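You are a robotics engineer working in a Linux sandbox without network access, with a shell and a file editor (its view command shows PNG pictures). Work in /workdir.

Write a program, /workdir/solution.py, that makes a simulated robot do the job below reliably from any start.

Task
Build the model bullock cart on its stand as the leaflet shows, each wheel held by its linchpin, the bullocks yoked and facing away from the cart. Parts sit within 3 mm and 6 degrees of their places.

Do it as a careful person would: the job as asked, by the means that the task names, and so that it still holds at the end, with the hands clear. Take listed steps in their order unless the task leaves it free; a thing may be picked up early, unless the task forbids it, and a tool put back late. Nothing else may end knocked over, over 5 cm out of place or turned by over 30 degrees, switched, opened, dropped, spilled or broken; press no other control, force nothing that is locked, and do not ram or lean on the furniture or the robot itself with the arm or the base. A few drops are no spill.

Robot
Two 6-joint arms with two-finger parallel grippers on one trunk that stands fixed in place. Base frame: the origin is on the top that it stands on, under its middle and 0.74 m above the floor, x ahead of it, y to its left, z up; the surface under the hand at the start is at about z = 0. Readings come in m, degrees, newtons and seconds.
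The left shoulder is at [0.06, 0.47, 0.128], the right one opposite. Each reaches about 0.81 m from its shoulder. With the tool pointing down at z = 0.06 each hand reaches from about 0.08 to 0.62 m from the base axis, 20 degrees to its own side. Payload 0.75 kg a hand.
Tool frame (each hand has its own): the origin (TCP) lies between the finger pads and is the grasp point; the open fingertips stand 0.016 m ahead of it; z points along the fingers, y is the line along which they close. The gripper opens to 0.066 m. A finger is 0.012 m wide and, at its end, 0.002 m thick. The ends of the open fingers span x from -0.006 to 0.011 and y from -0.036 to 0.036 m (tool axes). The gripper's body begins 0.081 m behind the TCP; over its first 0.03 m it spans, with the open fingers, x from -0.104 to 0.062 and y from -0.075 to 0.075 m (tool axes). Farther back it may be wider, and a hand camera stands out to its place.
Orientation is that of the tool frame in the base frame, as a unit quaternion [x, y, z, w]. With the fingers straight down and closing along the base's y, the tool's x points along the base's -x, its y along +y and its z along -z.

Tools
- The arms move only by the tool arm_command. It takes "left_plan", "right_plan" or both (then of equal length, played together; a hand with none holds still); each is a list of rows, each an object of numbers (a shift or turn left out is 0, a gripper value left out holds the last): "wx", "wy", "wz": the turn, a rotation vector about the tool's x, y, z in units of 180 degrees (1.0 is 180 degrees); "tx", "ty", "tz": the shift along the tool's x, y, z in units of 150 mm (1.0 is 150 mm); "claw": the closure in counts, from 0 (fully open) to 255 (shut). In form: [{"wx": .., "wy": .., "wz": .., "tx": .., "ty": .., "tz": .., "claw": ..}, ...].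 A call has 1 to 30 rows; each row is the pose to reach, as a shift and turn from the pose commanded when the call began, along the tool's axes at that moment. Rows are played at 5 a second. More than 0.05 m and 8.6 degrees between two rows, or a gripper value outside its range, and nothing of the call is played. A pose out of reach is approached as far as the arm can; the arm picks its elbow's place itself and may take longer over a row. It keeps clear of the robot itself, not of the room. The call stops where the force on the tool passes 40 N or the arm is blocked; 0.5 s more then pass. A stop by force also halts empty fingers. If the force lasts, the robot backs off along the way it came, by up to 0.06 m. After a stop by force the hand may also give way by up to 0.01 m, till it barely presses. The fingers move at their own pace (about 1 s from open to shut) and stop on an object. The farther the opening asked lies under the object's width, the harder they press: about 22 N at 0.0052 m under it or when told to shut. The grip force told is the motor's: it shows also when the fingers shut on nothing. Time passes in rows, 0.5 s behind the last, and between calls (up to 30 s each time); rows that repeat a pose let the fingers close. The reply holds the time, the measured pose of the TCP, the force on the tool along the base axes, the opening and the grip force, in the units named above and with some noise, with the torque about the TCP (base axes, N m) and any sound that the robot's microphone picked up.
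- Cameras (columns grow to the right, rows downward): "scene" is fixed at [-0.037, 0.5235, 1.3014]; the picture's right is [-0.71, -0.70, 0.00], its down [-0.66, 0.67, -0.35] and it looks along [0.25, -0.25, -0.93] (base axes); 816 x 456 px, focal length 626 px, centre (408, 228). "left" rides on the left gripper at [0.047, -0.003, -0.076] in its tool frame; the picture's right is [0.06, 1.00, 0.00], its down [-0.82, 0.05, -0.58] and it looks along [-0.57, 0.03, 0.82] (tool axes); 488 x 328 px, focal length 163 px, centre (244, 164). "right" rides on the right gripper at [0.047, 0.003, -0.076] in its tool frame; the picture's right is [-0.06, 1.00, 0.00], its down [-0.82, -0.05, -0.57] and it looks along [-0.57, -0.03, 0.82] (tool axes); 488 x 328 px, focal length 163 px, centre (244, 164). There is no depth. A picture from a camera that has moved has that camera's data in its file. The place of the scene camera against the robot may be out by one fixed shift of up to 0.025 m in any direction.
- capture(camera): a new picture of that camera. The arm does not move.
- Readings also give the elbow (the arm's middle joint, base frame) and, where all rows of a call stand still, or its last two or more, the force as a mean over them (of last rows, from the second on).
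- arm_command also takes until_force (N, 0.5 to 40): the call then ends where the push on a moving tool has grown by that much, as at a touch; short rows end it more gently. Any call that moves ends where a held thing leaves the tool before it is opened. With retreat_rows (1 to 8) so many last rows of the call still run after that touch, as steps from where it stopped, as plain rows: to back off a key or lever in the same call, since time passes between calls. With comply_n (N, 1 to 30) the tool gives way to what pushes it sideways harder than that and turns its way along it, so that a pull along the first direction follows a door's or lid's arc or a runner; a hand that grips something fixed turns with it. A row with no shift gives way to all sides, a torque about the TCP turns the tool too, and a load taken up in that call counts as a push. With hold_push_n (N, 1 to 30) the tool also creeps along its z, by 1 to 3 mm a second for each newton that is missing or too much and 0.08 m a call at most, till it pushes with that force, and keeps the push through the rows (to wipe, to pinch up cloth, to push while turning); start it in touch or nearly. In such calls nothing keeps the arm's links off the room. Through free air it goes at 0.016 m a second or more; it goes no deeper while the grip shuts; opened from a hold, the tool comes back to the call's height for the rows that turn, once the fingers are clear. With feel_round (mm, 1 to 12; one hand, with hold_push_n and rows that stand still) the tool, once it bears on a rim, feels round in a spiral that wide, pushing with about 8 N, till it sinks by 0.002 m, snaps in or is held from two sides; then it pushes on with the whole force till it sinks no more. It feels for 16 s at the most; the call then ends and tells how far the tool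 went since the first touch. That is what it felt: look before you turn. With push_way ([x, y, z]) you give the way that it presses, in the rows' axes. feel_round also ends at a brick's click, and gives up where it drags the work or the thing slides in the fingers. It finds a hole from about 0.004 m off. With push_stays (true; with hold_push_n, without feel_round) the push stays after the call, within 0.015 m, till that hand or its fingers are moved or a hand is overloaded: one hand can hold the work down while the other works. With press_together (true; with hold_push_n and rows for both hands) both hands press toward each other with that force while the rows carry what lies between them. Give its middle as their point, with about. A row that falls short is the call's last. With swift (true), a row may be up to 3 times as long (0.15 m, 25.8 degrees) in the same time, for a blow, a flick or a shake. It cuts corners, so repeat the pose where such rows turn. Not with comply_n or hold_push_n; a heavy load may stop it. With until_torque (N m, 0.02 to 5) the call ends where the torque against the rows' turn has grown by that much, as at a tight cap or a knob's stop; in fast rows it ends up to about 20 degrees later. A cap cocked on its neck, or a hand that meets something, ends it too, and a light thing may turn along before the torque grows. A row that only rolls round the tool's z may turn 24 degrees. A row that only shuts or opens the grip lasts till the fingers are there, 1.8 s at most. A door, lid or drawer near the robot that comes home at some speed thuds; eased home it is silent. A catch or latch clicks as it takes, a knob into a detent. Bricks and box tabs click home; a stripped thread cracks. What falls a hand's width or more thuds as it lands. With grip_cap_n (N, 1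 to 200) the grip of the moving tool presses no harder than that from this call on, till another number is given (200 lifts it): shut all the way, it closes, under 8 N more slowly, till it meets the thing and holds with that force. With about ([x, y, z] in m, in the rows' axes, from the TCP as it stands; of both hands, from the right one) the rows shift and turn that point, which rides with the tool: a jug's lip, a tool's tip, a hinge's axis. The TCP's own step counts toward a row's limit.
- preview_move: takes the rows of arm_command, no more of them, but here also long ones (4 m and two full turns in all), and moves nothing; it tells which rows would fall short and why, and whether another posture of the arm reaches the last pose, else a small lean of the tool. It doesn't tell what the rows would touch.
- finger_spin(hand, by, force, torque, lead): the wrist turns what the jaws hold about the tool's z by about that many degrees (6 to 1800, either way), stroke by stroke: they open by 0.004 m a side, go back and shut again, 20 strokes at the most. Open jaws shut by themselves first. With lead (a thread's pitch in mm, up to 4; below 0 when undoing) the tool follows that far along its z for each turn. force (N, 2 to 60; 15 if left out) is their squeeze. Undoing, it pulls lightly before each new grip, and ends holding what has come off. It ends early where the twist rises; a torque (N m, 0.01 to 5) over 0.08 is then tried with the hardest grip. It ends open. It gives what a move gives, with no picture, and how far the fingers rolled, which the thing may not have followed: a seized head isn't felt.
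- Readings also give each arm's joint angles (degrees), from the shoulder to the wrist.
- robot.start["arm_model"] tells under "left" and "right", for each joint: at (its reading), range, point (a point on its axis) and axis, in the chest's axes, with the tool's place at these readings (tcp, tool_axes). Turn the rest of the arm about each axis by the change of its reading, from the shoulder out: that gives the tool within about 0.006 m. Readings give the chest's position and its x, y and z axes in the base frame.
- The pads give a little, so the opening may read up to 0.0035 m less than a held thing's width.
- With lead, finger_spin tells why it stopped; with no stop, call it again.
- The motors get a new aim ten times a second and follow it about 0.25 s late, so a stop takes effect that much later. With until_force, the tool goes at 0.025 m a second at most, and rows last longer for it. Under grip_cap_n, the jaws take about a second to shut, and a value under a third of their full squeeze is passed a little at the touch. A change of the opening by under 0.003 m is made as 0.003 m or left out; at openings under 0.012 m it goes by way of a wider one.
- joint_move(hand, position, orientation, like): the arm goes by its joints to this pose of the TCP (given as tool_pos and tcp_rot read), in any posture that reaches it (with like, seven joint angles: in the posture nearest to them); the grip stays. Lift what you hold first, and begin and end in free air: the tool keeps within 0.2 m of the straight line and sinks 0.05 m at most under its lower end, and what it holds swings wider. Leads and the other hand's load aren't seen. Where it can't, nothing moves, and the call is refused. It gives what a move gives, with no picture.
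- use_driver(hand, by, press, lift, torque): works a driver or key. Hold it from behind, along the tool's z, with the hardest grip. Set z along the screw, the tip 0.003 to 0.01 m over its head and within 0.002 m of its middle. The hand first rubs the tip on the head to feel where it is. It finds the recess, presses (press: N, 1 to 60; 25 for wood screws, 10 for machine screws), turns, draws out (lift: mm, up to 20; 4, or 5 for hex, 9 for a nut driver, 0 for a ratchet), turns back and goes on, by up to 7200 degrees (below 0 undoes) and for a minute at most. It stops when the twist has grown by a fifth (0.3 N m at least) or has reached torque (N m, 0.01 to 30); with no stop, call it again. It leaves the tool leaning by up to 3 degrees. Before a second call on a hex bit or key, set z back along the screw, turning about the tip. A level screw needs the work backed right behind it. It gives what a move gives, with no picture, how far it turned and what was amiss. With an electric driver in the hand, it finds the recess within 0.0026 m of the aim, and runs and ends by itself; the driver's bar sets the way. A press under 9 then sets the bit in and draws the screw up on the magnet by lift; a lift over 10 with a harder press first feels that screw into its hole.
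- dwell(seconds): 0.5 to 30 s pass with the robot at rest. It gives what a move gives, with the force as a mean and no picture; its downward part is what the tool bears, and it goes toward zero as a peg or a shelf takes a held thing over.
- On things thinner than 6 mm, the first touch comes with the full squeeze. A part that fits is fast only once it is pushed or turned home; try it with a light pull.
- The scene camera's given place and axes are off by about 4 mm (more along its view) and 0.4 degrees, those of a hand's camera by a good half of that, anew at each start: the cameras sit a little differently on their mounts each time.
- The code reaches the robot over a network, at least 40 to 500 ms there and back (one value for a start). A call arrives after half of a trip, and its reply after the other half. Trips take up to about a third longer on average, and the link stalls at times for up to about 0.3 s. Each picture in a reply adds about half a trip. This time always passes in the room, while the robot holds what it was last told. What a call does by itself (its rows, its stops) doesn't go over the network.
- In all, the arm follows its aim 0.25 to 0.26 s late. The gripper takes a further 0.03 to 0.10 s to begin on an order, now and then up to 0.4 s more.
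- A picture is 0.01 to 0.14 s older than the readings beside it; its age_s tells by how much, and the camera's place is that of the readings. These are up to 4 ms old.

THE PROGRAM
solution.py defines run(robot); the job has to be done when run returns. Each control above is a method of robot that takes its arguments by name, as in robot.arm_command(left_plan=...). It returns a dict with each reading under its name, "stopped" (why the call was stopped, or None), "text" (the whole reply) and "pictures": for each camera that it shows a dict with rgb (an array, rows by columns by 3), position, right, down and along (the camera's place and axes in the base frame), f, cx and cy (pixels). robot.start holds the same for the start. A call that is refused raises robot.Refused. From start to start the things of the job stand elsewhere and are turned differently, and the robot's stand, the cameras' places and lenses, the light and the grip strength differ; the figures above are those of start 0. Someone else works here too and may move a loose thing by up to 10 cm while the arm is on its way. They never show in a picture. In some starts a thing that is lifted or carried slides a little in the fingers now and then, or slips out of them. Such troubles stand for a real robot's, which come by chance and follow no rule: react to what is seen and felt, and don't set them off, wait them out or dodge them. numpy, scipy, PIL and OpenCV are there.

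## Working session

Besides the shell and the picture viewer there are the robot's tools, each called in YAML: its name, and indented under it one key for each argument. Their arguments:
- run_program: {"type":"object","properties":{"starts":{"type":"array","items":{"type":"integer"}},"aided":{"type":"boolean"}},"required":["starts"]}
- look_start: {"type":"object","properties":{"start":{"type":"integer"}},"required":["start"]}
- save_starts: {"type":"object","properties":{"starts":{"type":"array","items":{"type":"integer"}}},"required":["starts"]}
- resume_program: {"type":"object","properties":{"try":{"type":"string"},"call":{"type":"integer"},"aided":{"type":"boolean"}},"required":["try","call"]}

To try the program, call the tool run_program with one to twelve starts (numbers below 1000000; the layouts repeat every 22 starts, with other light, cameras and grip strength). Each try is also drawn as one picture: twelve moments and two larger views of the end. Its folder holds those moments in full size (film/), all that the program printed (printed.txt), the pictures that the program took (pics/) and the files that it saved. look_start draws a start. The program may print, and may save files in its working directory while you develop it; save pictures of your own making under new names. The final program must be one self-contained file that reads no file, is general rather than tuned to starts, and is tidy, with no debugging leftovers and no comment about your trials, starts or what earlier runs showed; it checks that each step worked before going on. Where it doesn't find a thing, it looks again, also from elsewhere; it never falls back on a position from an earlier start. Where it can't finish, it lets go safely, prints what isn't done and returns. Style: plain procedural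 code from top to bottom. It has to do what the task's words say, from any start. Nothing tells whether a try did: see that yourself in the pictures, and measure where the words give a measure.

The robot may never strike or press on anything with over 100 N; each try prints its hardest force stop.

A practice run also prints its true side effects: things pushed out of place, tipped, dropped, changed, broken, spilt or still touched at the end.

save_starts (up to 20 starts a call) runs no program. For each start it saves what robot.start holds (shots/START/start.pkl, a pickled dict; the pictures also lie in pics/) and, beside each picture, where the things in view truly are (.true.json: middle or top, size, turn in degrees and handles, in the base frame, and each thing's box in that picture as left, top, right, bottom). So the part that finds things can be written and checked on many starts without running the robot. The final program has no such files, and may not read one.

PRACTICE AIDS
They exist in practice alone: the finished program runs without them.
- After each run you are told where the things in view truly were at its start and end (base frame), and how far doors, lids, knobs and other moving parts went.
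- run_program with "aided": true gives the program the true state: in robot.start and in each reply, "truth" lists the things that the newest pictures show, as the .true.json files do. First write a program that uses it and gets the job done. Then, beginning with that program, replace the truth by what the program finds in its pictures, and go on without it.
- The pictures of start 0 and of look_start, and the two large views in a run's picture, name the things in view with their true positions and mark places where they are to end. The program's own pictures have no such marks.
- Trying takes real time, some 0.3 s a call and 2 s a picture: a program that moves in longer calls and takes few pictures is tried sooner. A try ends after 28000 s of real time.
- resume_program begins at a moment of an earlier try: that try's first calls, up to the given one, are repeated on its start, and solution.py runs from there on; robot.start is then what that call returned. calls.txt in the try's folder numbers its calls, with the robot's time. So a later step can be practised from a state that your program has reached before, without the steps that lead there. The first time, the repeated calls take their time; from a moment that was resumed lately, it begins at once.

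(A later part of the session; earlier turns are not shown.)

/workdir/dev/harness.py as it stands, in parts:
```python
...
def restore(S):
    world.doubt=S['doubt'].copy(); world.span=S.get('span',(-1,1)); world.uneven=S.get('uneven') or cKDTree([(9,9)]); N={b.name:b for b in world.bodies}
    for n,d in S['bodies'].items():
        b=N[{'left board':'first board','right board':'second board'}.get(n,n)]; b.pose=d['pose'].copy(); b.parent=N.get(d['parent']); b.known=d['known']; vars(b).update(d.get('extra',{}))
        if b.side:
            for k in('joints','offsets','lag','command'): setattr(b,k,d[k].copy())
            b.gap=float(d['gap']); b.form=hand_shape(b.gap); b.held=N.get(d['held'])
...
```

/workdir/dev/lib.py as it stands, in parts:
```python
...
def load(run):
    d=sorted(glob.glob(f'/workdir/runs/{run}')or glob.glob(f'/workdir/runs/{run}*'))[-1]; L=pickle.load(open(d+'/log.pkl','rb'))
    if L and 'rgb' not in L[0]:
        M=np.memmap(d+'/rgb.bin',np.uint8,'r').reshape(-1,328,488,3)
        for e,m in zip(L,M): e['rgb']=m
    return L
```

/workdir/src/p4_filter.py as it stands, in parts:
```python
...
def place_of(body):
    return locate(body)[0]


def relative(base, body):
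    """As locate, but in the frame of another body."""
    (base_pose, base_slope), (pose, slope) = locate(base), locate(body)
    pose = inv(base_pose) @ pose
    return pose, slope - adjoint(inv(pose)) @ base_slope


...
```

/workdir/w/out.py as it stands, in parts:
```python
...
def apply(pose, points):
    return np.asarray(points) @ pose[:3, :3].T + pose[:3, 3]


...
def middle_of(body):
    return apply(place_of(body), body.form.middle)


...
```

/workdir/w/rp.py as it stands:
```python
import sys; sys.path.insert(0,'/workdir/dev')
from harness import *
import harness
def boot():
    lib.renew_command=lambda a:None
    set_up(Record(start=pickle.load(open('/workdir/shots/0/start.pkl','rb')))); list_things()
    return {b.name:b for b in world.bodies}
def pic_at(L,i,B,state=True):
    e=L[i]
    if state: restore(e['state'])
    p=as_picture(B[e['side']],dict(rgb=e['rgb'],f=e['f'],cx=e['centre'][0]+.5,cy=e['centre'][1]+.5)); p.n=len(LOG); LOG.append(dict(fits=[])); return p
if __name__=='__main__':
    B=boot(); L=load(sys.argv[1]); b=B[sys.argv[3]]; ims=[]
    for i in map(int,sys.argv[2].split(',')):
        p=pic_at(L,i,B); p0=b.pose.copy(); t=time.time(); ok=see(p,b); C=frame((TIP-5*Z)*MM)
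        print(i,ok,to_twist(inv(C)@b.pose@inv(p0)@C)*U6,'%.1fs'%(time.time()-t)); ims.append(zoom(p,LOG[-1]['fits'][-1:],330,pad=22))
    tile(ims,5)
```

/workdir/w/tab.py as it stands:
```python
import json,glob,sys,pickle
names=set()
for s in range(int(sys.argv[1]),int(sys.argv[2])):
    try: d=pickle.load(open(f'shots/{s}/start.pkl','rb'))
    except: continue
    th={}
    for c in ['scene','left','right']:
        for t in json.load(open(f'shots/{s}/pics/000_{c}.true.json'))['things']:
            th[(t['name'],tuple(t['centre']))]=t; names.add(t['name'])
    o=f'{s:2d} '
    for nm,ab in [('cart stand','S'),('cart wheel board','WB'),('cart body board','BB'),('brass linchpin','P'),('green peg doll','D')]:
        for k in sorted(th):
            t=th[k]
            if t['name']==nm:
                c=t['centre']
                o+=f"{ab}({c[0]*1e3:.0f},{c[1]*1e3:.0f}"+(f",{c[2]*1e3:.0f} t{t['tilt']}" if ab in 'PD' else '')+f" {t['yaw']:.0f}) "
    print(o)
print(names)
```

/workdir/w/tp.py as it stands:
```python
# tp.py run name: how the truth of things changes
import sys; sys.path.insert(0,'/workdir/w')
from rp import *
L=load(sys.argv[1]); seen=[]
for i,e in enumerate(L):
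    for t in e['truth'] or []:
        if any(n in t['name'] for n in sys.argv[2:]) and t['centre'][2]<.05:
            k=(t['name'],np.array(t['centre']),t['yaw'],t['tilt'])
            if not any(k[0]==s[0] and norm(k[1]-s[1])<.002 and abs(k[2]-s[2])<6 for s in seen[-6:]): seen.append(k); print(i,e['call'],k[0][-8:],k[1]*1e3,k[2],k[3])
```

```bash
cd /workdir; cat src/p6_looking.py src/p6x_search.py
```

```text
# ---------------------------------------------------------------- looking

MOUNTS = {"left": from_twist([0.04705, -0.0027, -0.0752, -0.48996, -0.46076, 1.45931]),
          "right": from_twist([0.04705, 0.0028, -0.0766, -0.46829, -0.49793, 1.57509])}
MOUNT_DOUBT, READING_DOUBT = spread(2, 0.3), np.diag((np.array([1.5, 1, 1, 4, 1.2, 1.5]) * DEG) ** 2)
CLEAR_RAY = unit(np.array([-0.2, 0, 1]))


def upright(x, y, z, heading=0):
    """A tool pose with the fingers down."""
    return frame((x, y, z)) @ turn(Z, heading * DEG) @ turn(Y, np.pi)


def set_up(robot):
    world.robot, world.chance, world.doubt = robot, np.random.default_rng(1), np.zeros((0, 0))
    world.bodies, world.things, world.arms = [], [], []
    world.floor, world.span, world.knocks, world.uneven = 0, (-1, 1), 0, cKDTree([(0, 0)])
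    for side, s in zip(SHOULDER, SIDES):
        arm = new_body(side, None, frame(), WOBBLE)
        arm.side, arm.held, arm.bound_for, arm.home = side, None, [], upright(0.27, 0.42 * s, 0.2)
        arm.joints, arm.offsets, arm.lag, arm.run_ups = np.zeros(6), np.zeros(6), np.zeros((2, 6)), 0
        arm.offset_slot = new_states(READING_DOUBT)
        arm.camera = new_body(side + " camera", None, MOUNTS[side], MOUNT_DOUBT, arm)
        world.arms.append(arm)
    take_readings(robot.start)
    for arm, other in zip(world.arms, world.arms[::-1]):
        arm.other = other
        renew_command(arm)
        arm.lens = as_picture(arm, robot.start["pictures"][arm.side])


def new_thing(name, form, twins=(frame(),), rests=[(0, 0, 0)]):
    body = new_body(name, form, frame(), spread(1, 1))
    body.known, body.cover, body.twins = False, skin(form), np.array(twins)
    body.rests = resting_poses(form, body.twins, rests)
    world.things.append(body)
    return body


def put(body, pose, doubt, parent=None):
    """Forgets where a thing was and takes it to be at this pose, with a doubt given in the base's axes."""
    world.doubt[body.slot], world.doubt[:, body.slot] = 0, 0
    body.pose, body.parent, body.known = pose, parent, True
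    loosen(body, own_doubt(body, doubt, frame(middle_of(body))))


def postures():
    return [(arm.joints, arm.form) for arm in world.arms]


def as_picture(arm, shot):
    return Record(arm=arm, postures=postures(), rgb=np.ascontiguousarray(shot["rgb"], np.uint8), f=shot["f"],
                  centre=np.array([shot["cx"], shot["cy"]]) - 0.5)


def take_picture(arm):
    return as_picture(arm, world.robot.capture(camera=arm.side)["pictures"][arm.side])


def own_hand(arm):
    """The hand as it blocks the view of its own camera."""
    return arm.form, inv(arm.camera.pose)


def middle_of(body):
    return apply(place_of(body), body.form.middle)


def share_in_view(picture, body):
    """The share of a body that is in the picture and not behind the fingers."""
    points = apply(relative(picture.arm.camera, body)[0], body.cover[::7, :3])
    return (in_frame(picture, pixels(picture, points)) & ~hidden(*own_hand(picture.arm), points)).mean()


SLID, JOGGED, SLIPPED = spread((2.5, 2.5, 0), (0, 0, 1.2)), spread(1.5, 3), spread((1.3, 0.4, 1.3), (1.3, 4, 1.3))
ROCKING = adjoint(frame(7.7 * MM * Z)) @ np.r_[0, 0, 0, 5 * DEG * Y]


def likely_shift(body):
    """The doubt of a body that was disturbed. A held one mostly slides down between the pads."""
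    if body.form is PIN and body.parent is world.stand:
        return spread((0.15, 0.15, 0.8), 0.4) + np.outer(ROCKING, ROCKING)
    if body.parent in world.arms:
        tool = place_of(body.parent)
        down = np.r_[tool[2, :3] * (1, 0, 1) * 2 * MM, 0, 0, 0]
        return own_doubt(body, SLIPPED + np.outer(down, down), tool @ frame((TIP - 5 * Z) * MM))
    return own_doubt(body, SLID if body in world.landmarks else JOGGED, frame(middle_of(body)))


def disturb(body, size):
    loosen(body, likely_shift(body) * size**2)


def is_sound(fit):
    return bool(fit.count >= 15 and fit.surprise < 45 and fit.support > max(0.5, 0.48 - 0.55 * fit.evidence))


def outdoes(fit, other):
    """Whether a fit from farther afield is so much better that the body must have moved."""
    margin = 0.025 + 0.4 / len(fit.edges.uv) ** 0.5
    return fit.score > other.score + margin and (fit.support > other.support + 0.03 or not is_sound(other))


def see(picture, body, enough=0.93):
    """Fits a body, farther afield till enough of its outline is borne out, and takes that in. None: not in view."""
    best, extra = None, 0
    for wider in (0, 1, 3.5):
        fit = fit_body(picture, body, likely_shift(body) * wider**2)
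        if fit and (not best or outdoes(fit, best)):
            best, extra = fit, likely_shift(body) * wider**2
        if not best or is_sound(best) * (1 if best.merit > 0.72 else best.support) >= enough:
            break
    good = best and is_sound(best)
    log_fit(picture, body, best, good, extra)
    if good:
        loosen(body, extra)
        take_fit(picture, body, best)
        body.misses = 0
    elif best and best.edges.weight.sum() > 40:
        body.misses += 1
    return good


def placed_picture(arm, body):
    """A new picture for a body, with the camera placed by the landmarks and by the hand that holds the body."""
    picture = take_picture(arm)
    for mark in world.landmarks + [world.bed] * world.bed.done:
        if mark.known and mark is not body:
            see(picture, mark, 0.6 if mark.form is BOARD else 0.85)
    if body is arm.other.held:
        see(picture, arm.other, 0)
    return picture


def look(arm, body, enough=0.93):
    return see(placed_picture(arm, body), body, enough)


def views_of(arm, point, distances, steepest, flattest):
    """Tool poses, the easiest first, from which the camera looks past the fingers at a point."""
    chance, count = world.chance, 2500
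    angles = np.c_[chance.uniform(0, 360, count), 180 - chance.uniform(steepest, flattest, count),
                   chance.uniform(0, 360, count)]
    tools = np.tile(frame(), (count, 1, 1))
    tools[:, :3, :3] = Rotation.from_euler("ZYZ", angles, degrees=True).as_matrix()
    seen_at = arm.camera.pose[:3, 3] + CLEAR_RAY * chance.uniform(*distances, (count, 1))
    tools[:, :3, 3] = point - (tools[:, :3, :3] @ seen_at[..., None])[..., 0]
    costs = strain(arm, tools) + 0.25 * abs(joints_at(arm.side, tools) - arm.joints).max(1)
    costs[norm((tools[:, :3, 3] - SHOULDER[arm.side])[:, :2], axis=1) < 0.17] = np.inf
    order = np.argsort(costs)[:min(200, np.isfinite(costs).sum())]
    scene = obstacles(arm=arm.other if arm.other.held else None)
    order = order[room(scene, tools[order], load_balls(arm), 0.02) > 16 * MM]
    return tools[order], costs[order]


def view_gain(arm, tool, body, ahead):
    """How much a picture from this pose would tell of a body, once that and its holder have moved ahead."""
    view = inv(tool @ arm.camera.pose)
    others = [other for other in world.things if other.known and other is not body]
    blockers = [own_hand(arm)] + [(other.form, view @ place_of(other)) for other in others]
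    if arm.other.held:
        blockers.append((arm.other.form, view @ ahead @ place_of(arm.other)))
    edges = outline(arm.lens, body.form, view @ ahead @ place_of(body), blockers)
    weight = edges.weight.copy()
    for other in set(others) & set(world.parts) - {getattr(body, "base", None)}:
        weight[hidden(other.form, view @ place_of(other), edges.points * 3)] *= 0.15
    doubt = world.doubt[body.slot, body.slot] + 0.03 * likely_shift(body)
    return np.linalg.slogdet(np.eye(6) + 5 * doubt @ (edges.slope.T * weight) @ edges.slope)[1]


def good_views(arm, body, distances, ahead=frame()):
    """The tool poses from which an empty hand's camera would learn most about a body."""
    tools, costs = (column[:45] for column in views_of(arm, apply(ahead, middle_of(body)), distances, 10, 100))
    gains = np.array([view_gain(arm, tool, body, ahead) for tool in tools])
    useful = np.flatnonzero(gains > 2)
    note("views", arm.side, body.name, len(useful), len(tools), float(gains.max(initial=0)), distances)
    return tools[useful[np.argsort(1.5 * costs[useful] - gains[useful])[:3]]]


def free_arms(point):
    """The arms that hold nothing, the nearest to a point first."""
    return sorted((arm for arm in world.arms if not arm.held), key=lambda arm: norm(point - SHOULDER[arm.side]))


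def view_of(body):
    """A picture of a body from a good place, if a free hand can get to one."""
    near = 0.1 + 0.5 * body.form.radius
    for distances, arm in itertools.product(((near, near + 0.06), (0.2, 0.3)), free_arms(middle_of(body))):
        tools = good_views(arm, body, distances)
        if len(tools) and not arm.other.held:
            park(arm.other)
        if travel_to_any(arm, tools):
            return placed_picture(arm, body)
    return None


def inspect(body):
    """Looks at a body from a good place. Tells whether it was seen."""
    picture = view_of(body)
    return picture and see(picture, body)


def vagueness(body, base, points):
    """The largest standard deviation of some points of a body against a base."""
    slopes = [adjoint(frame(-point))[:3] @ relative(base, body)[1] for point in points]
    return max(np.linalg.eigvalsh(slope @ world.doubt @ slope.T)[-1] for slope in slopes) ** 0.5


# ---------------------------------------------------------------- finding things

WORK_AREA = np.array([(0.08, -0.34), (0.56, 0.72)])
SPOTS = np.array([(x, y, 0.02) for k, y in enumerate(np.linspace(-0.22, 0.62, 7)) for x in (0.21, 0.38)[::(-1) ** k]])
# The boards raise or sink what lies on them by about this much from a middle height.
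SUPPORT = 10 * MM


def resting_poses(form, twins, rests):
    """The distinct ways in which a shape may lie on a level top, with its middle over the origin."""
    poses = []
    for rest, spin in itertools.product(rests, ROUND):
        axes = spin @ from_twist(np.r_[0, 0, 0, rest] * DEG)
        if all(abs((axes @ twins - other)[:, :3, :3]).max((1, 2)).min() > 0.01 for other in poses):
            lowest = apply(axes, form.corners)[:, 2].min()
            poses.append(frame(-apply(axes, form.middle) * (1, 1, 0) - lowest * Z) @ axes)
    return poses


def rays_through(picture, uv):
    return np.c_[(uv - picture.centre) / picture.f, np.ones(len(uv))]


def places_by_colour(picture, body, height, size):
    """Places at a height that the picture shows near the body's chief colour, where nothing known has it."""
    camera = place_of(picture.arm.camera)
    mask = likeness(picture, body.form.solids[0].paint, 0.7) > 0.5
    rays = rays_through(picture, np.c_[columns, rows])
    ways = rays @ camera[:3, :3].T
    reach = (camera[2, 3] / np.maximum(-ways[:, 2], 0.01))[:, None]
    spots = (camera[:3, 3] + ways * reach)[:, :2]
    free = np.flatnonzero(((spots > WORK_AREA[0] - 0.05) & (spots < WORK_AREA[1] + 0.05)).all(1))
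    for other in world.arms + world.things:
        if other.known and (other.form is body.form or other not in world.landmarks):
            free = free[~hidden(other.form, inv(camera) @ place_of(other), (rays * reach)[free], 2.5 / picture.f)]
    mask = np.zeros(mask.shape, np.uint8)
    mask[rows[free], columns[free]] = 1
    step = int(np.clip(size / 9, 1, 6))
    rows, columns = np.nonzero(cv2.dilate(mask, np.ones((int(0.7 * size) | 1,) * 2))[::step, ::step])
    ways = unit(rays_through(picture, step * np.c_[columns, rows])) @ camera[:3, :3].T
    places = camera[:3, 3] + ways * ((camera[2, 3] - height) / np.maximum(-ways[:, 2], 0.01))[:, None]
    near = norm(places - camera[:3, 3], axis=1) < 0.3 + 4 * body.form.radius
    return places[near & ((places[:, :2] > WORK_AREA[0]) & (places[:, :2] < WORK_AREA[1])).all(1)]


def tossed_poses(part):
    """Some of the ways in which a part that fell may lie, leaning on other things or on top of them."""
    chance, poses = world.chance, []
    for rest in chance.choice(part.rests, 150):
        middle = apply(rest, part.form.middle)
        lean = from_twist(np.r_[0, 0, 0, chance.normal(size=3) * chance.uniform(5, 35) * DEG])
        poses.append(frame(middle + chance.choice([0.01, 0.03, 0.07]) * Z) @ lean @ frame(-middle) @ rest)
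    return poses


def sightings(picture, body, rests):
    """A few poses, well apart, at which a picture may show a thing that rests in one of some ways."""
    camera, form, found = place_of(picture.arm.camera), body.form, []
    view, floor = inv(camera), SUPPORT * (body in world.parts)
    picture = dulled(picture) if form is PIN else picture
    heights = np.round([apply(rest, form.middle)[2] for rest in rests], 3)
    for height in set(heights):
        size = picture.f * form.radius / max(camera[2, 3] - max(height - 0.04, 0), 0.05)
        blur = int(np.clip(size / 12 + 0.5, 1, 5))
        places = places_by_colour(picture, body, floor + height, size) - height * Z
        cells = np.unique(np.round(unit(places - camera[:3, 3])[:, :2] / 0.35), axis=0, return_inverse=True)[1].ravel()
        for cell, rest in itertools.product(set(cells), np.array(rests)[heights == height]):
            here = places[cells == cell]
            edges = outline(picture, form, view @ frame(here.mean(0)) @ rest, [own_hand(picture.arm)])
            if len(edges.uv) > 15:
                moves = np.tile(frame(), (len(here), 1, 1))
                moves[:, :3, 3] = (here - here.mean(0)) @ camera[:3, :3]
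                scores = (merits(picture, thinned(edges, 100), moves, blur) - CHANCE_MERIT) * edges.weight.sum() ** 0.25
                found += [(scores[k], frame(here[k]) @ rest) for k in np.argsort(-scores)[:3]]
    poses, corners, apart = [], form.corners[::len(form.corners) // 8], 0.45 * form.radius
    for _, pose in sorted(found, key=lambda pair: -pair[0]):
        if all(norm(apply(pose, corners) - apply(other, corners), axis=1).max() > apart for other in poses):
            poses.append(pose)
        if len(poses) == 5:
            break
    return poses


def recall(postures):
    """Puts the arms, in thought, as they were when a picture was taken."""
    for arm, (joints, form) in zip(world.arms, postures):
        set_joints(arm, joints)
        arm.form = form


def put_at_rest(body, pose, lean, mm, degrees):
    tilt, sunk = (lean, 6 + 0.6 * lean) if body in world.parts else (0.05, 0.3)
    put(body, pose, spread((mm, mm, sunk), (tilt, tilt, degrees)))


@lru_cache(300)
def guesses(picture, body, lean):
    """The best sightings of a thing in a picture, each with its fit; lean is how many degrees off level it may lie."""
    recall(picture.postures)
    found = []
    for pose in sightings(picture, body, body.rests if lean < 10 else tossed_poses(body)):
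        put_at_rest(body, pose, lean, 3 + 0.04 * body.form.radius / MM, max(lean, 6))
        fit = fit_body(picture, body) if share_in_view(picture, body) > 0.55 else None
        if fit and fit.evidence > -0.4:
            found.append(Record(picture=picture, pose=pose, fit=fit, promise=fit.evidence * fit.merit + 1))
    return sorted(found, key=lambda guess: -guess.promise)[:3]


def try_out(body, guess, pictures, lean):
    """Takes a guess for true and follows it through the other pictures. Gives the evidence of each."""
    recall(guess.picture.postures)
    put_at_rest(body, guess.pose, lean, 40, 20)
    take_fit(guess.picture, body, guess.fit)
    loose, evidence, shown = body in world.parts, [guess.fit.evidence], []
    for picture in pictures:
        recall(picture.postures)
        share, distance = share_in_view(picture, body), norm(middle_of(body) - place_of(picture.arm.camera)[:3, 3])
        if picture is not guess.picture and share > (0.6 if loose else 0.3) and distance < 0.3 + 3 * body.form.radius:
            shown.append((distance / share, picture))
    for _, picture in sorted(shown, key=itemgetter(0))[:4 if loose else 11]:
        recall(picture.postures)
        fit = fit_body(picture, body)
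        if fit:
            evidence.append(fit.evidence)
            if is_sound(fit) and (loose or fit.merit > 0.6):
                take_fit(picture, body, fit)
    log_try(body, guess, evidence)
    return np.array(evidence)


def beliefs():
    return world.doubt.copy(), [dict(vars(body)) for body in world.bodies]


def believe(doubt, bodies):
    world.doubt = doubt.copy()
    for body, values in zip(world.bodies, bodies):
        vars(body).update(values)


def is_double(body):
    """Whether a thing has been put where another one of its kind is."""
    for other in world.things:
        if other.form is body.form and other.known and other is not body:
            apart = cKDTree(body.cover[:, :3]).query(apply(relative(body, other)[0], other.cover[:, :3]))[0]
            return (apart < 2.5 * MM + 0.03 * body.form.radius).mean() > 0.3
    return False


def identify(body, pictures, lean, enough=1.0):
    """Puts a thing where some pictures bear out that it is. Failing that, gives the places worth a closer look."""
    now, before, trials = postures(), beliefs(), []
    found = [guess for picture in pictures for guess in guesses(picture, body, lean)]
    for guess in sorted(found, key=lambda guess: -guess.promise)[:8 if body in world.parts else 4]:
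        believe(*before)
        evidence = try_out(body, guess, pictures, lean) - 9 * is_double(body)
        guess.promise = 0.85 * min(guess.promise, evidence.sum() + 1)
        trials.append(Record(evidence=evidence, place=middle_of(body), beliefs=beliefs()))
    trials.sort(key=lambda trial: -trial.evidence.sum())
    best = np.sort(trials[0].evidence)[::-1] if trials else []
    sure = len(best) > 1 and min(best[0], best[1] / 0.5, best.mean() / 0.4) > enough
    believe(*(trials[0].beliefs if sure else before))
    body.known, body.disputed = sure, sure and best[-1] < -1.5
    note("identify", body.name, body.known, best, trials[0].place / MM if trials else "")
    recall(now)
    return [trial.place for trial in trials if trial.evidence.sum() > 0]


def pictures_of(point, arms, distance):
    """A picture of a point from above, with the first of some arms that gets there."""
    for arm in arms:
        with suppress(Setback):
            tools = views_of(arm, point, (distance, distance + 0.04), 0, 40)[0][:25]
            if len(tools):
                park(arm.other)
            if travel_to_any(arm, world.chance.permutation(tools)[:3]):
                return [take_picture(arm)]
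    return []


def keep_above_the_unknown():
    heights = [apply(rest, body.form.corners)[:, 2].max() for body in world.landmarks + world.parts
               for rest in body.rests if not body.known]
    world.floor = max(heights, default=0) + SUPPORT


def find(body, pictures):
    """Looks from ever more places, adding to the pictures, until a thing is found."""
    body.known, looked, last = False, [-9 * Z], np.clip(middle_of(body), (*WORK_AREA[0], 0), (*WORK_AREA[1], 0.05))
    keep_above_the_unknown()
    for attempt in range(60):
        lean = (2, 6, 12)[attempt % 3] if attempt > 3 and body in world.parts else 2
        hunches = identify(body, pictures, lean, np.clip(1.3 - attempt / 25, 0.3, 1))
        if body.known:
            break
        hunches = [hunch for hunch in hunches if (norm(looked - hunch, axis=1) < 0.02).sum() < 3]
        if hunches and attempt % 4 < 3:
            point, distance = hunches[0], world.floor + 0.1
        else:
            spots = np.vstack([last, SPOTS])
            visits = (norm(spots[:, None] - looked, axis=2) < 1e-6).sum(1)
            point, distance = spots[np.argmin(0.3 * visits + norm(spots - last, axis=1))], 0.2
        looked.append(point)
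        pictures += pictures_of(point, free_arms(point), distance)
    world.floor, body.misses = 0, 0
    if not body.known:
        raise Defeat("the %s is nowhere to be seen" % body.name)


def forget():
    """Drops what earlier pictures told, except how the finished parts sit."""
    world.doubt *= np.kron(np.eye(len(world.doubt) // 6), np.ones((6, 6)))
    for arm in world.arms:
        arm.offsets, arm.camera.pose = np.zeros(6), MOUNTS[arm.side]
        world.doubt[arm.offset_slot, arm.offset_slot] = READING_DOUBT
        world.doubt[arm.camera.slot, arm.camera.slot] = MOUNT_DOUBT
    for body in world.things:
        body.known = body in world.parts and body.done


def tour():
    """Pictures of the whole table from both hands, whose cameras first measure their own fingers."""
    keep_above_the_unknown()
    pictures = []
    for arm in world.arms:
        for gap in (20 * MM, FULL_GAP):
            set_gap(arm, gap)
            picture = take_picture(arm)
            see(picture, arm, 0)
        pictures.append(picture)
    left, right = world.arms
    for arm, spots in ((right, SPOTS[SPOTS[:, 1] < 0.25][::-1]), (left, SPOTS[SPOTS[:, 1] > 0.05])):
        for spot in spots:
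            pictures += pictures_of(spot, [arm], 0.23)
    return pictures


def survey():
    """Finds the stand, the boards and the loose parts. If the pictures disagree, a thing has moved: it starts anew."""
    for _ in range(3):
        forget()
        pictures = tour()
        for mark in world.landmarks:
            find(mark, pictures)
        if not any(mark.disputed for mark in world.landmarks):
            break
        say("survey disputed")
    # The leaflet leans away behind all three, and other things lie to either side of them.
    corners = np.vstack([apply(place_of(mark), mark.form.corners) for mark in world.landmarks])
    world.span = corners[:, 1].min() - 0.02, corners[:, 1].max() + 0.06
    put(world.leaflet, frame((corners[:, 0].max() + 0.01, middle_of(world.stand)[1], 0)), spread(1, 1))
    for part in sorted(world.parts, key=lambda part: -part.form.radius):
        if not part.done:
            find(part, pictures)
    # Where the parts lie now, the boards have slots and rests.
    taken = [apply(place_of(part), part.cover[:, :3])[:, :2] for part in world.parts]
    world.uneven = cKDTree(np.vstack(taken + [world.uneven.data]))
```

```bash
cd /workdir; cat dev/harness.py; cat w/mk.sh w/n.sh w/s.sh; python3 w/tab.py 0 22 | cut -c1-200
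```

```text
"""development only: logging, truth"""
from lib import *
import lib,os
LOG=[]; T0=time.time(); NPIC=[0]; TRUTH={}
np.set_printoptions(precision=2,suppress=True,linewidth=200)
OUT=open('notes.txt','w') if os.getcwd().startswith('/workdir/runs') else sys.stdout
def note(*a):
    OUT.write(f'[{Rob.calls}] '+' '.join(f'{x:.2f}' if isinstance(x,float) else str(x) for x in a)+'\n'); OUT.flush()
def say(*a): note(*a); print(f'[{Rob.calls}]',*[f'{x:.2f}' if isinstance(x,float) else x for x in a])
class Rob:
    calls=0
    def __init__(s,robot): s.r=robot; s.start=robot.start; s.Refused=robot.Refused; s.keep(robot.start); s.last=robot.start
    def keep(s,r):
        if r.get('truth'):
            s.truth=r['truth']
            for t in r['truth']: TRUTH.setdefault(t['name'],[]).append(t)
    def __getattr__(s,n):
        if n.startswith('__'): raise AttributeError(n)
        def f(**kw):
            r=getattr(s.r,n)(**kw); Rob.calls+=1; s.keep(r)
            if n!='capture': s.last=r
            if r.get('stopped') or 'out of reach' in r.get('text',''): note('!!',n,r.get('stopped'),' '.join(l for l in r['text'].split('\n') if not l.startswith(('left_','right_','chest')))[:400])
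            return r
        return f
def state():
    return dict(span=world.span,uneven=None,doubt=world.doubt.copy(),bodies={b.name:dict(pose=b.pose.copy(),parent=b.parent and b.parent.name,known=b.known,**({k:np.copy(getattr(b,k)) for k in('joints','offsets','lag','command','gap')} if b.side else {}),
        held=b.held.name if b.side and b.held else None,extra={k:v for k,v in vars(b).items() if k in('done','tries','misses','goal')}) for b in world.bodies})
def restore(S):
    world.doubt=S['doubt'].copy(); world.span=S.get('span',(-1,1)); world.uneven=S.get('uneven') or cKDTree([(9,9)]); N={b.name:b for b in world.bodies}
    for n,d in S['bodies'].items():
        b=N[{'left board':'first board','right board':'second board'}.get(n,n)]; b.pose=d['pose'].copy(); b.parent=N.get(d['parent']); b.known=d['known']; vars(b).update(d.get('extra',{}))
        if b.side:
            for k in('joints','offsets','lag','command'): setattr(b,k,d[k].copy())
            b.gap=float(d['gap']); b.form=hand_shape(b.gap); b.held=N.get(d['held'])
def checkpoint(tag=''):
    pickle.dump(dict(state(),uneven=getattr(world,'uneven',None)),open(f'cp{Rob.calls}.pkl','wb')); note('CHECKPOINT',Rob.calls,tag,'real %.0f'%(time.time()-T0))
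_take=lib.take_picture
def take_picture(arm):
    p=_take(arm); p.n=len(LOG)
    with open('rgb.bin','ab') as f: f.write(p.rgb.astype(np.uint8).tobytes())
    LOG.append(dict(call=Rob.calls,side=arm.side,f=p.f,centre=p.centre,state=state(),fits=[],truth=getattr(world.robot,'truth',None)))
    return p
def log_try(b,g,ev): pass
lib.log_try=log_try
def log_fit(p,body,fit,good,extra=0):
    if fit: fit.extra=extra
    if not hasattr(p,'n'): return
    if fit:
        LOG[p.n]['fits'].append(Record(name=body.name,uv=fit.edges.uv.astype(np.float32),good=fit.edges.good,ok=good,text=f'{body.name} n{fit.count} s{fit.support:.2f} m{fit.merit:.2f} e{fit.evidence:.1f} x{getattr(fit,"surprise",0):.0f}'+(' WIDE' if np.any(getattr(fit,'extra',0)) else ''),pose=fit.pose))
        if (body not in world.landmarks and not getattr(body,'done',0) and not body.side) or (not good and fit.count>60) or (good and np.any(fit.extra)): note(f' pic{p.n}',p.arm.side[0],LOG[p.n]['fits'][-1].text,'' if good else 'REJECT')
    elif body not in world.landmarks and not getattr(body,'done',0) and not body.side: note(f' pic{p.n}',p.arm.side[0],body.name,'not in view')
def save():
    import resource; note('END real %.0f cpu %.0f rss %d MB'%(time.time()-T0,time.process_time(),resource.getrusage(0).ru_maxrss/1e3)); pickle.dump(LOG,open('log.pkl','wb'))
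lib.note=note; lib.log_fit=log_fit; lib.take_picture=take_picture
def Rz(d): return turn(Z,d*DEG)
def truth_pose(t):
    n=t['name']; c=np.array(t['centre']); y=t.get('yaw',0); up=t.get('tilt',0)<45; f=t.get('foot_top_z',[0])[0]
    at=lambda R,mid:frame(c-R[:3,:3]@np.array(mid)*MM)@R
    if n=='cart stand': return frame(c*[1,1,0])@Rz(y-90)
    if 'board' in n: return frame(c*[1,1,0])@Rz(y+90)
    if n=='cart leaflet': return frame((c[0]-.0965,c[1],0))@Rz(y+90)
    if n=='cart wheel': return at(Rz(y)@turn(X,np.pi/2) if not up else Rz(y),(0,0,0))
    if n=='brass linchpin': return at(Rz(y) if up else Rz(y)@turn(X,np.pi/2),(0,0,18.5))
    if 'doll' in n: return at(Rz(y),(0,0,20.7))
    if 'bullock' in n: return at(Rz(y-90),(10,0,42.7))
    if n=='cart bed': return at(Rz(y-90),(-9.5,0,13))
    if 'rail' in n: return at(Rz(y+90),(0,0,21.5))
    if 'yoke' in n: return at(Rz(y+90),(0,0,5))
lib.say=say; lib.checkpoint=checkpoint
NAMES={'cart stand':['stand'],'cart wheel board':['first board'],'cart body board':['second board'],'cart leaflet':['leaflet'],'cart wheel':['left wheel','right wheel'],'brass linchpin':['left linchpin','right linchpin'],'white toy bullock':['white bullock'],'black toy bullock':['black bullock'],'cart bed':['bed'],'cart side rail':['left rail','right rail'],'green peg doll':['doll'],'cart yoke':['yoke']}
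def init_truth():
    B={b.name:b for b in world.things}
    for n,T in TRUTH.items():
        for t in sorted(T,key=lambda t:t['centre'][1]):
            free=[B[k] for k in NAMES.get(n,[]) if not B[k].known]
            if free and not any(B[k].known and norm(middle_of(B[k])-t['centre'])<.015 for k in NAMES[n]):
                b=free[0]; put(b,truth_pose(t),spread((2,2,.3),(.05,.05,1)) if b in world.landmarks else spread(1.5,1.5))
def calib():
    init_truth()
    for a,pts in zip(world.arms,([(.33,.2,.02),(.35,.42,.02),(.22,.55,.02),(.2,.36,.02),(.35,.1,.02)],[(.35,-.04,.02),(.35,.12,.02),(.3,-.1,.02)])):
        see(take_picture(a),a,0); park(a.other)
        for p in pts:
            V,c=views_of(a,np.array(p),(.22,.3),10,45); travel(a,V[min(5,len(V)-1)]); look(a); init_truth()
        set_gap(a,.02); see(take_picture(a),a,0); set_gap(a,.066)
        note(a.side,a.offsets/DEG,to_twist(inv(MOUNTS[a.side])@a.camera.pose)*U6)
    say('unknown',[b.name for b in world.things if not b.known])
def start_no(): return int(os.getcwd().split('start')[-1])
def survey_truth():
    init_truth()
    for a in world.arms: see(take_picture(a),a,0)
    for a,pts in zip(world.arms,([(.38,.2),(.4,.42),(.22,.55),(.22,.35),(.22,.12)],[(.4,-.02),(.36,-.17),(.22,-.08),(.3,.12)])):
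        park(a.other)
        for p in pts:
            V,c=views_of(a,np.r_[p,.02],(.26,.31),0,35); travel_to_any(a,V[:5]); look(a); init_truth()
        set_gap(a,.02); see(take_picture(a),a,0); set_gap(a,.066)
    say('unknown',[b.name for b in world.things if not b.known])
def resume(robot,run,call):
    """continue lib.run from a checkpoint of an earlier try"""
    def set_up_(r):
        keep=lib.renew_command; lib.renew_command=lambda a:None
        _set_up(Record(start=pickle.load(open('/workdir/shots/0/start.pkl','rb')))); lib.renew_command=keep; world.robot=r
    def survey_():
        restore(pickle.load(open(f'/workdir/runs/{run}/cp{call}.pkl','rb'))); Rob.calls=call
    lib.set_up=set_up_; lib.survey=survey_; lib.run(Rob(robot))
_set_up=lib.set_up

def true_tilt(b):
    T=[t for t in getattr(world.robot,'truth',[]) if b.name in NAMES.get(t['name'],[])]
    if not T: return 'TRUE ?'
    t=min(T,key=lambda t:norm(t['centre']-middle_of(b))); return f"TRUE {t.get('tilt')} {t['centre']}"
lib.true_tilt=true_tilt
def reboot(robot,run,call):
    """state of a checkpoint, without running the job"""
    keep=lib.renew_command; lib.renew_command=lambda a:None
    _set_up(Record(start=pickle.load(open('/workdir/shots/0/start.pkl','rb')))); lib.renew_command=keep; world.robot=Rob(robot); list_things()
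    restore(pickle.load(open(f'/workdir/runs/{run}/cp{call}.pkl','rb'))); Rob.calls=call
    return {b.name:b for b in world.bodies}
def quick(robot,sides=('left',)):
    """calibrate from the truth with a few pictures"""
    set_up(Rob(robot)); list_things(); init_truth(); world.floor=.09
    for a,pts in zip(world.arms,([(.38,.2),(.38,.42),(.25,.55),(.25,.35)],[(.4,-.02),(.36,-.17),(.22,-.08),(.3,.12)])):
        if a.side not in sides: continue
        for gap in (.02,.066): set_gap(a,gap); see(take_picture(a),a,0)
        park(a.other)
        for p in pts:
            V,c=views_of(a,np.r_[p,.02],(.24,.29),0,35); travel_to_any(a,V[:5]); placed_picture(a,None if 0 else a.camera); init_truth()
    world.floor=0
    return {b.name:b for b in world.bodies}
def tr(*names):
    return ' | '.join(f"{t['name'][-8:]} {np.round(np.array(t['centre'])*1e3)} t{t.get('tilt')} y{t.get('yaw')}" for t in world.robot.truth if any(n in t['name'] for n in names))
def drop_test(robot,names,seed=0):
    """let go of some parts in mid-air, once each, to practise finding them again"""
    ch=np.random.default_rng(seed); todo={n:ch.choice(['show','aim']) for n in names}; _show,_aim=lib.show,lib.aim
    def drop(arm,part,phase):
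        if todo.get(part.name)==phase:
            del todo[part.name]; say('TEST DROP',part.name,phase,middle_of(part)/MM); set_gap(arm,.066); lose(arm); shift(arm,Z*.03); raise Loss('dropped')
    def show(arm,part): _show(arm,part); drop(arm,part,'show')
    def aim(arm,part,w): drop(arm,part,'aim'); return _aim(arm,part,w)
    lib.show=show; lib.aim=aim
PROBE=[True]
def probe(tag,*more):
    if not PROBE[0] or not getattr(world.robot,'truth',None): return
    a=world.arms[0]; take_picture(a); r=world.robot.last; f=lambda t:f"{np.round(np.array(t['centre'])*1e3).astype(int)} t{t['tilt']}"
    P=sorted([t for t in world.robot.truth if 'linchpin' in t['name']],key=lambda t:norm(t['centre']-place_of(a)[:3,3])); b=[t for t in world.robot.truth if 'wheel board' in t['name']]
    note(tag,*[np.round(m*1.,1) for m in more],"tip gap %.0f"%(a.gap/MM),"F",np.round(r["left_force"]).astype(int),"pin",f(P[0]) if P else None,"B",*([np.round(np.array(b[0]['centre'])*1e3).astype(int),int(b[0]['yaw'])] if b else []))
lib.probe=probe
# mk.sh            -> dev wrapper; mk.sh run call -> resume wrapper
if [ -n "$1" ]; then X="resume(robot,'$1',$2)"; else X="lib.run(Rob(robot))"; fi
cat > /workdir/solution.py <<F
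import sys; sys.path.insert(0,'/workdir/dev')
from harness import *
def run(robot):
  try: $X
  finally: save()
F
# n.sh run from to [grep -v pattern]
D=/workdir/runs/$1; [ -d $D ] || D=$(ls -d /workdir/runs/$1* | tail -1)
awk -F'[][]' -v a=$2 -v b=$3 '/^\[/{c=$2} c>=a&&c<=b' $D/notes.txt | grep -v -E "${4:-ZZZ}" | sed 's/np.float64//g; s/  */ /g; s/ (([0-9.]*), ([0-9.]*))//' | cut -c1-${5:-170}
for r in "$@"; do echo "== $r"; grep -E " tip |!!|SETB|free after|\] at |^\[[0-9]+\] #" runs/$r/notes.txt | sed -e 's/  */ /g' -e 's/\[ /[/g' -e 's/ tip gap/ g/' -e 's/!! arm_command stopped.*passed its limit.*/!! 40N/' | cut -c1-${W:-125}; done
 0 S(328,199 -86) WB(345,450 -90) BB(347,-40 -91) P(191,578,6 t90 168) P(265,470,23 t0 -90) 
 1 S(306,190 -95) WB(345,450 -90) BB(329,-57 -94) P(194,403,6 t90 -180) P(215,528,23 t1 -164) D(219,594,21 t0 -124) 
 2 S(316,207 -85) BB(340,-72 -89) P(195,461,6 t90 5) P(209,560,20 t90 -42) D(233,616,21 t0 3) 
 3 S(325,208 -83) WB(345,450 -90) BB(304,-68 -89) D(398,641,21 t0 108) 
 4 S(344,190 -95) BB(338,-63 -88) P(191,495,6 t90 173) P(292,599,6 t90 34) D(194,544,21 t0 98) 
 5 S(335,168 -88) WB(345,400 -90) BB(287,-108 -79) P(174,415,6 t90 142) P(247,537,6 t90 -101) D(390,543,21 t0 131) 
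 6 S(322,146 -90) BB(324,-115 -88) P(195,435,6 t90 -10) P(215,569,6 t90 -89) D(266,593,21 t0 29) 
 7 S(315,193 -89) WB(345,450 -90) BB(336,-62 -86) P(190,601,6 t90 -143) P(265,470,23 t0 -90) D(295,631,21 t0 -43) 
 8 S(313,203 -95) WB(339,447 -89) BB(326,-52 -84) P(258,465,23 t0 -89) P(310,524,20 t2 -15) D(382,611,21 t0 -102) 
 9 S(313,190 -94) BB(306,-61 -93) P(185,470,6 t90 -142) D(265,400,25 t0 -90) 
10 S(305,194 84) WB(345,450 -90) BB(352,-67 -90) P(173,568,6 t90 2) P(192,439,6 t90 0) D(265,400,25 t0 -90) 
11 S(327,206 -84) BB(342,-74 -87) P(191,428,6 t90 -141) P(194,584,6 t90 -178) D(265,400,25 t0 -90) 
12 S(324,93 -84) BB(297,-162 -89) P(144,342,6 t90 -82) P(187,400,6 t90 -125) D(272,542,21 t0 153) 
13 S(306,157 -94) WB(345,400 -90) BB(346,-102 -90) P(186,348,6 t90 -1) P(194,487,6 t90 -171) D(299,586,21 t0 -120) 
14 S(327,197 -91) WB(334,445 -89) BB(332,-43 -88) P(217,465,20 t0 97) P(236,608,6 t90 -137) D(254,395,25 t0 -89) 
15 S(355,108 -92) BB(307,-165 -90) P(184,348,6 t90 -37) P(271,428,23 t0 -90) D(369,519,21 t0 110) 
16 S(316,101 -94) WB(345,350 -90) BB(343,-160 -94) P(176,335,6 t90 -57) P(265,430,23 t0 -90) D(265,300,25 t0 -90) 
17 S(333,206 -90) WB(309,444 -94) BB(332,-35 -93) P(206,532,20 t0 -178) P(245,397,20 t90 134) D(363,650,21 t0 -80) 
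18 S(342,200 -80) WB(345,450 -90) BB(326,-70 -93) P(204,505,20 t90 90) P(219,604,6 t90 -91) D(265,400,25 t0 -90) 
19 S(335,202 -85) BB(319,-65 -82) P(186,409,6 t90 177) P(235,595,6 t90 81) D(194,527,21 t0 45) 
20 S(319,184 -90) BB(310,-76 -90) P(183,457,6 t90 -155) P(191,606,6 t90 -143) D(265,400,25 t0 -90) 
21 S(306,183 -90) BB(309,-74 -92) P(193,476,6 t90 -12) P(221,520,20 t0 51) D(251,627,21 t0 -111) 
{'cart yoke', 'black toy bullock', 'yellow plug', 'cart stand', 'cart wheel', 'cart wheel board', 'green peg doll', 'cart body board', 'brass linchpin', 'green cloth', 'white toy bullock', 'cart side 
```

```bash
cd /workdir; grep -E "CHECKPOINT|no way|missed|plan |slipped|not where|Stopped|looking" runs/097_start49/notes.txt | cut -c1-170 | head -60; cat w/g1.py
```

```text
[56] CHECKPOINT 56 survey real 1280
[58] plan left wheel left w 5.20 [ 0. -1.  0.] 20 1.46 0 [-0. -0. -1.]
[70] CHECKPOINT 70 left wheel real 1300
[79] CHECKPOINT 79 standoff real 1327
[98] CHECKPOINT 98 left wheel done real 1360
[102] plan right wheel left w 5.20 [ 0. -1.  0.] 10 1.34 0 [ 0.01  0.   -1.  ]
[119] CHECKPOINT 119 right wheel real 1384
[129] CHECKPOINT 129 standoff real 1413
[149] CHECKPOINT 149 right wheel done real 1439
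[200] plan left linchpin left w 37.00 [ 0.16 -0.99  0.  ] 29 11.96 2 [-0.11  0.12 -0.99]
[203] the left linchpin is not where it was
[203] CHECKPOINT 203 left linchpin real 1542
[207] looking for left linchpin
[218] plan left linchpin left w 37.00 [-0.33 -0.94  0.01] 3 13.79 2 [ 0.33  0.05 -0.94]
[232] CHECKPOINT 232 left linchpin real 1598
[248] CHECKPOINT 248 left linchpin real 1626
[275] CHECKPOINT 275 left linchpin real 1672
[293] CHECKPOINT 293 standoff real 1720
[339] CHECKPOINT 339 left linchpin done real 1782
[341] plan right linchpin left w 37.00 [ 0.65 -0.76 -0.01] 3 13.52 2 [-0.12 -0.64 -0.76]
[363] the fingers missed the right linchpin
[363] CHECKPOINT 363 right linchpin real 1832
[365] plan right linchpin left w 37.00 [ 0.76 -0.65 -0.05] 2 14.01 2 [-0.14 -0.75 -0.65]
[377] the fingers missed the right linchpin
[377] CHECKPOINT 377 right linchpin real 1857
[379] no way to take the right linchpin
[393] CHECKPOINT 393 right linchpin real 1900
[395] no way to take the right linchpin
[395] CHECKPOINT 395 right linchpin real 1917
[397] no way to take the right linchpin
[397] CHECKPOINT 397 right linchpin real 1932
[399] no way to take the right linchpin
[459] CHECKPOINT 459 right linchpin real 2393
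[461] no way to take the right linchpin
[461] CHECKPOINT 461 right linchpin real 2401
[463] no way to take the right linchpin
[463] CHECKPOINT 463 right linchpin real 2409
[465] no way to take the right linchpin
[477] CHECKPOINT 477 right linchpin real 2433
[479] no way to take the right linchpin
[479] CHECKPOINT 479 right linchpin real 2439
[481] no way to take the right linchpin
[481] CHECKPOINT 481 right linchpin real 2443
[483] no way to take the right linchpin
[543] CHECKPOINT 543 right linchpin real 2802
[545] no way to take the right linchpin
[545] CHECKPOINT 545 right linchpin real 2809
[547] no way to take the right linchpin
[547] CHECKPOINT 547 right linchpin real 2818
[549] no way to take the right linchpin
[563] CHECKPOINT 563 right linchpin real 2845
[565] no way to take the right linchpin
# offline: options for a gutter pin
import sys; sys.path.insert(0,'/workdir/w')
from rp import *
B=boot(); restore(pickle.load(open(f'runs/{sys.argv[1]}/cp{sys.argv[2]}.pkl','rb')))
def spare(arm,T,gap):
    k=apply(T,np.outer(SIDES, Y * (gap / 2 + 3 * MM)) - 36 * MM * Z); return ((norm(k[:,:2]-SHOULDER[arm.side][:2],axis=1)+.18*k[:,2]).min()-.151)/MM
def reach(arm,grip,part,way):
    T=tool_at(arm.side,command_for(arm,readings_for(arm,place_of(part)@grip.tool))); s=spare(arm,T,opening(grip)); LOGS.append((round(grip.width/MM),round(s))); return s>float(sys.argv[3])
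lib.is_reachable=reach
for n in ('left linchpin','right linchpin'):
    b=B[n]; print(n,middle_of(b)/MM,place_of(b)[:3,2],b.done)
    if b.done: continue
    for k in range(2):
        LOGS=[]; t=time.time()
        try: a,g=plan_pick(b,Z*.028)
        except Setback as e: print(e)
        print('%.0fs'%(time.time()-t),len(LOGS),LOGS[:30])
```

```bash
cd /workdir; cat src/p2_shapes.py | sed -n 1,117p
```

```text
# ---------------------------------------------------------------- shapes (millimetres)
# The stand's frame is the cart's: x points from the axle to the bullocks and y to the cart's left.

SIDES = (1, -1)
AXLE_X, AXLE_Z, PIN_Y = -65, 58, 60
PEGS_X, YOKE_X = (-88, -45), 97.6


def peg(x, radius, foot, top):
    return "brown", lathe([(radius, foot), (radius, top - 2), (radius - 1, top)], (x, 0, 0))


def spindle(side):
    outline = [(5, 34 * side), (5, 65 * side), (2.6, 70 * side)]
    return "steel", lathe(outline, (AXLE_X, 0, AXLE_Z), axis=1, corners=12)


STAND = shape(
    ("grey", box(-135, 135, -80, 80, 2, 16), *[box(41.4, 102.6, 20.4 * s, 43.6 * s, 8, 16) for s in SIDES]),
    ("black", box(-90, -30, -7.2, 7.2, 16, 50)),
    ("brown", box(-100, -20, -18, 18, 50, 68)),
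    ("brown", box(-73, -57, -34, 34, 50, 67)),
    *[spindle(s) for s in SIDES], *[peg(x, 3.8, 68, 79.5) for x in PEGS_X])
BOARD = shape(("pine", box(-140, 140, -130, 130, 0, 14)))
LEAFLET = shape(("white", apply(turn(Y, 35.8 * DEG), box(-2, 0, -240, 240, 0, 326))))
WHEEL = shape(
    ("red", lathe([(10.4, -10), (10.4, 10)]), lathe([(5.3, -10), (5.3, 10)])),
    ("tyre", lathe([(40, -4), (40, 4)], corners=48), lathe([(33, -4), (33, 4)], corners=48)),
    ("", lathe([(32, -1.5), (32, 1.5)])))
PIN = shape(
    ("brass", lathe([(0.5, 0), (1.15, 2.2), (1.15, 12.7)])),
    ("brass", lathe([(2.75, 12.7), (2.75, 19.9)])),
    ("brass", lathe([(2.9, 19.9), (6, 23), (6, 34.1), (3.1, 37.1)])))
DOLL = shape(
    ("green", lathe([(5.8, 0), (7, 1.4), (7, 22.5), (6.5, 25), (3.8, 28.3)])),
    ("skin", egg((0, 0, 32.6), (5.7, 5.9, 5.9), 90)),
    ("green", egg((0, 0, 37.5), (3.6, 6.7, 6.7), 90)))
YOKE = shape(
    ("orange", box(-6.5, 6.5, -50, 50, 0, 10), lathe([(4, 0), (4, 10)])),
    *[("orange", egg((0, 51 * s, 5), (5.5, 5.3, 5.2))) for s in SIDES])
BED = shape(
    ("yellow", box(-125, 0, -28, 28, 0, 12), *[box(-117.8, -32.3, 18.9 * s, 25.1 * s, 4, 12) for s in SIDES],
     *[lathe([(4.7, 0), (4.7, 12)], (x, 0, 0)) for x in PEGS_X], lathe([(7.7, 4), (7.7, 12)], (-14, 0, 0))),
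    ("yellow", box(-1, 106.3, -5.9, 5.9, 0.2, 11.9)),
    peg(YOKE_X, 3.5, 12, 26.1))
RAIL = shape(
    ("blue", box(-46.1, 46.1, -2.35, 2.35, 36, 42.7)),
    ("blue", box(-42, 42, -2.35, 2.35, 0.2, 12.1)),
    *[("blue", box(x - 2.9, x + 2.9, -1.8, 1.8, 12.1, 36)) for x in np.linspace(-38.4, 38.4, 7)])


def bullock(coat):
    pieces = [("pink", egg((-8.2, 0, 55.2), (13.1, 13.2, 14.3))),
              ("green", box(-29.8, 29.8, -11, 11, 0.2, 7.4)),
              (coat, egg((-3.9, 0, 51.9), (32.2, 12.6, 16.3))),
              (coat, egg((4.1, 0, 69), (8, 6.1, 8.1))),
              (coat, egg((26, 0, 60.1), (14.9, 7.6, 11.2))),
              (coat, egg((45.1, 0, 64.1), (11.9, 7.2, 7.9), 35)),
              (coat, rod((-33, 0, 55.7), (-38.7, 0, 44.9), 1.1, 1.1)),
              (coat, rod((-38.7, 0, 44.9), (-37.8, 0, 27.4), 1.1, 1.1))]
    for s in SIDES:
        pieces += [(coat, rod((x, 5.9 * s, 7.4), (x, 6.5 * s, 46), 2.8, 4.4)) for x in (-23.9, 17.4)]
        pieces += [(coat, egg((40.1, 9.6 * s, 66), (1.5, 3.9, 2))),
                   ("orange", rod((41.2, 3 * s, 68.2), (41.1, 8 * s, 76.8), 2.1, 1.6)),
                   ("orange", rod((41.1, 8 * s, 76.8), (42.1, 6 * s, 86), 1.6, 0.6))]
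    return shape(*pieces)


# The hand, in the tool's frame. The middle of a fingertip's edge is at TIP.
TIP = np.array([3.7, 0, 15.7])


def finger_ring(z, outer=None):
    back = TIP[2] - z
    near, far, inner, outer = -1.4 - 0.36 * back, 8.9 + 0.19 * back, 0.1 * back - 0.1, outer or 0.8 + 0.48 * back
    return [(near, inner, z), (far, inner, z), (far, outer, z), (near, outer, z)]


FINGER_END = np.array([finger_ring(TIP[2]), finger_ring(-25)])
FINGER_ROOT = [np.array([finger_ring(-25), finger_ring(-42, 25), finger_ring(-58, 25)]),
               lathe([(10, 7.3), (10, 26.5)], (16, 0, -50.5), axis=1, corners=12), box(-19, 18.5, 7.6, 26, -81, -57)]
PALM = [box(-25, 20, -78, 78, -103, -74), box(-105, -25, -22, 22, -135, -88), box(-32, 32, -32, 32, -200, -103)]
CAMERA_BOX = box(20, 60, -12, 12, -111, -74)


def hand_shape(gap):
    pieces = [("black", FINGER_END)] + [("", rings) for rings in FINGER_ROOT]
    fingers = [(paint, (rings + Y * gap / 2 / MM) * (1, s, 1)) for s in SIDES for paint, rings in pieces]
    return shape(*fingers, *[("", rings) for rings in PALM])


def balls(solids, spacing, radius):
    """Balls (x, y, z, radius) in metres that cover some solids."""
    points = np.vstack([surface_points(rings, spacing) for rings in solids])
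    return np.c_[points, np.full(len(points), radius)] * MM


FINGER_BALLS = np.vstack([balls([np.array([finger_ring(TIP[2]), finger_ring(0)])], 3, 0),
                          balls([np.array([finger_ring(0), finger_ring(-25)])], 5, 1.5), balls(FINGER_ROOT, 12, 5)])
PALM_BALLS = balls(PALM + [CAMERA_BOX], 20, 10)
BASE_BALLS = balls([lathe([(105, 0), (105, 7)]), lathe([(75, 7), (75, 80)]), lathe([(50, 80), (50, 180)])], 7, 0)


def hand_balls(gap):
    finger = FINGER_BALLS + (0, gap / 2, 0, 0)
    return np.vstack([finger, finger * (1, -1, 1, 1), PALM_BALLS])


def skin(form):
    """Balls that cover a shape, closer together on its small solids and along its sharp edges."""
    sharp = form.kind == CREASE
    lines = [np.linspace(a, b, int(norm(a - b) / (2 * MM)), endpoint=False)
             for a, b in zip(form.starts[sharp], form.ends[sharp])]
    faces = [balls([solid.rings / MM], np.clip(solid.radius / MM / 12, 2.5, 7), 0) for solid in form.solids]
    return np.vstack(faces + [np.c_[line, np.zeros(len(line))] for line in lines])
```

```bash
cd /workdir; export OMP_NUM_THREADS=1; sh w/n.sh 097_start49 339 380 "settle|views| pic" 150 | head -30; cat > w/g2.py <<'E'
import sys; sys.path.insert(0,'/workdir/w')
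from rp import *
B=boot()
for cp in (339,363,377,393,459):
    restore(pickle.load(open(f'runs/097_start49/cp{cp}.pkl','rb')))
    b=B['right linchpin']; bd=B['first board'] if middle_of(B['first board'])[1]>.2 else B['second board']
    print(cp,middle_of(b)/MM,place_of(b)[:3,2],'in board frame',apply(relative(bd,b)[0],[0*Z,.037*Z])/MM, middle_of(bd)/MM)
E
python3 w/g2.py; python3 w/tp.py 097_start49 linchpin | tail -12
```

```text
[339] CHECKPOINT 339 left linchpin done real 1782
[341] plan right linchpin left w 37.00 [ 0.65 -0.76 -0.01] 3 13.52 2 [-0.12 -0.64 -0.76]
[360] at grip [ 0.65 0.08 -0.65 -0.04 -0.27 -0.91]
[361] gap 22.80 37.00
[363] the fingers missed the right linchpin
[363] CHECKPOINT 363 right linchpin real 1832
[365] plan right linchpin left w 37.00 [ 0.76 -0.65 -0.05] 2 14.01 2 [-0.14 -0.75 -0.65]
[374] at grip [ 0.62 -0.44 -0.3 -0.38 -0.81 -0.08]
[375] gap 23.00 37.00
[377] the fingers missed the right linchpin
[377] CHECKPOINT 377 right linchpin real 1857
[379] no way to take the right linchpin
339 [259.67 534.22   4.59] [-0.99  0.17  0.01] in board frame [[ -76.01  136.18    5.02]
 [-112.49  142.31    5.4 ]] [354.07 395.03   6.34]
363 [259.22 534.33   4.39] [-0.98  0.18 -0.02] in board frame [[ -77.39  134.87    5.54]
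 [-113.77  141.6     4.82]] [354.49 395.84   6.22]
377 [265.99 533.61   4.94] [-0.97  0.25 -0.01] in board frame [[ -70.69  133.05    6.22]
 [-106.54  142.21    5.74]] [354.5  395.87   6.05]
393 [272.04 531.48   4.88] [-0.97  0.25 -0.01] in board frame [[ -64.56  131.16    6.13]
 [-100.38  140.42    5.84]] [354.49 395.64   5.98]
459 [271.83 531.57   4.21] [-0.97  0.25 -0.01] in board frame [[ -64.92  131.99    4.94]
 [-100.76  141.16    4.56]] [355.05 395.18   6.4 ]
0 4 linchpin [247. 537.   6.] -101.0 90
0 4 linchpin [174. 415.   6.] 142.0 90
67 203 linchpin [198. 314.   6.] -173.0 90
77 232 linchpin [198. 315.  33.] -173.0 90
123 365 linchpin [254. 535.   6.] -103.0 90
127 379 linchpin [260. 534.   6.] -103.0 90
```

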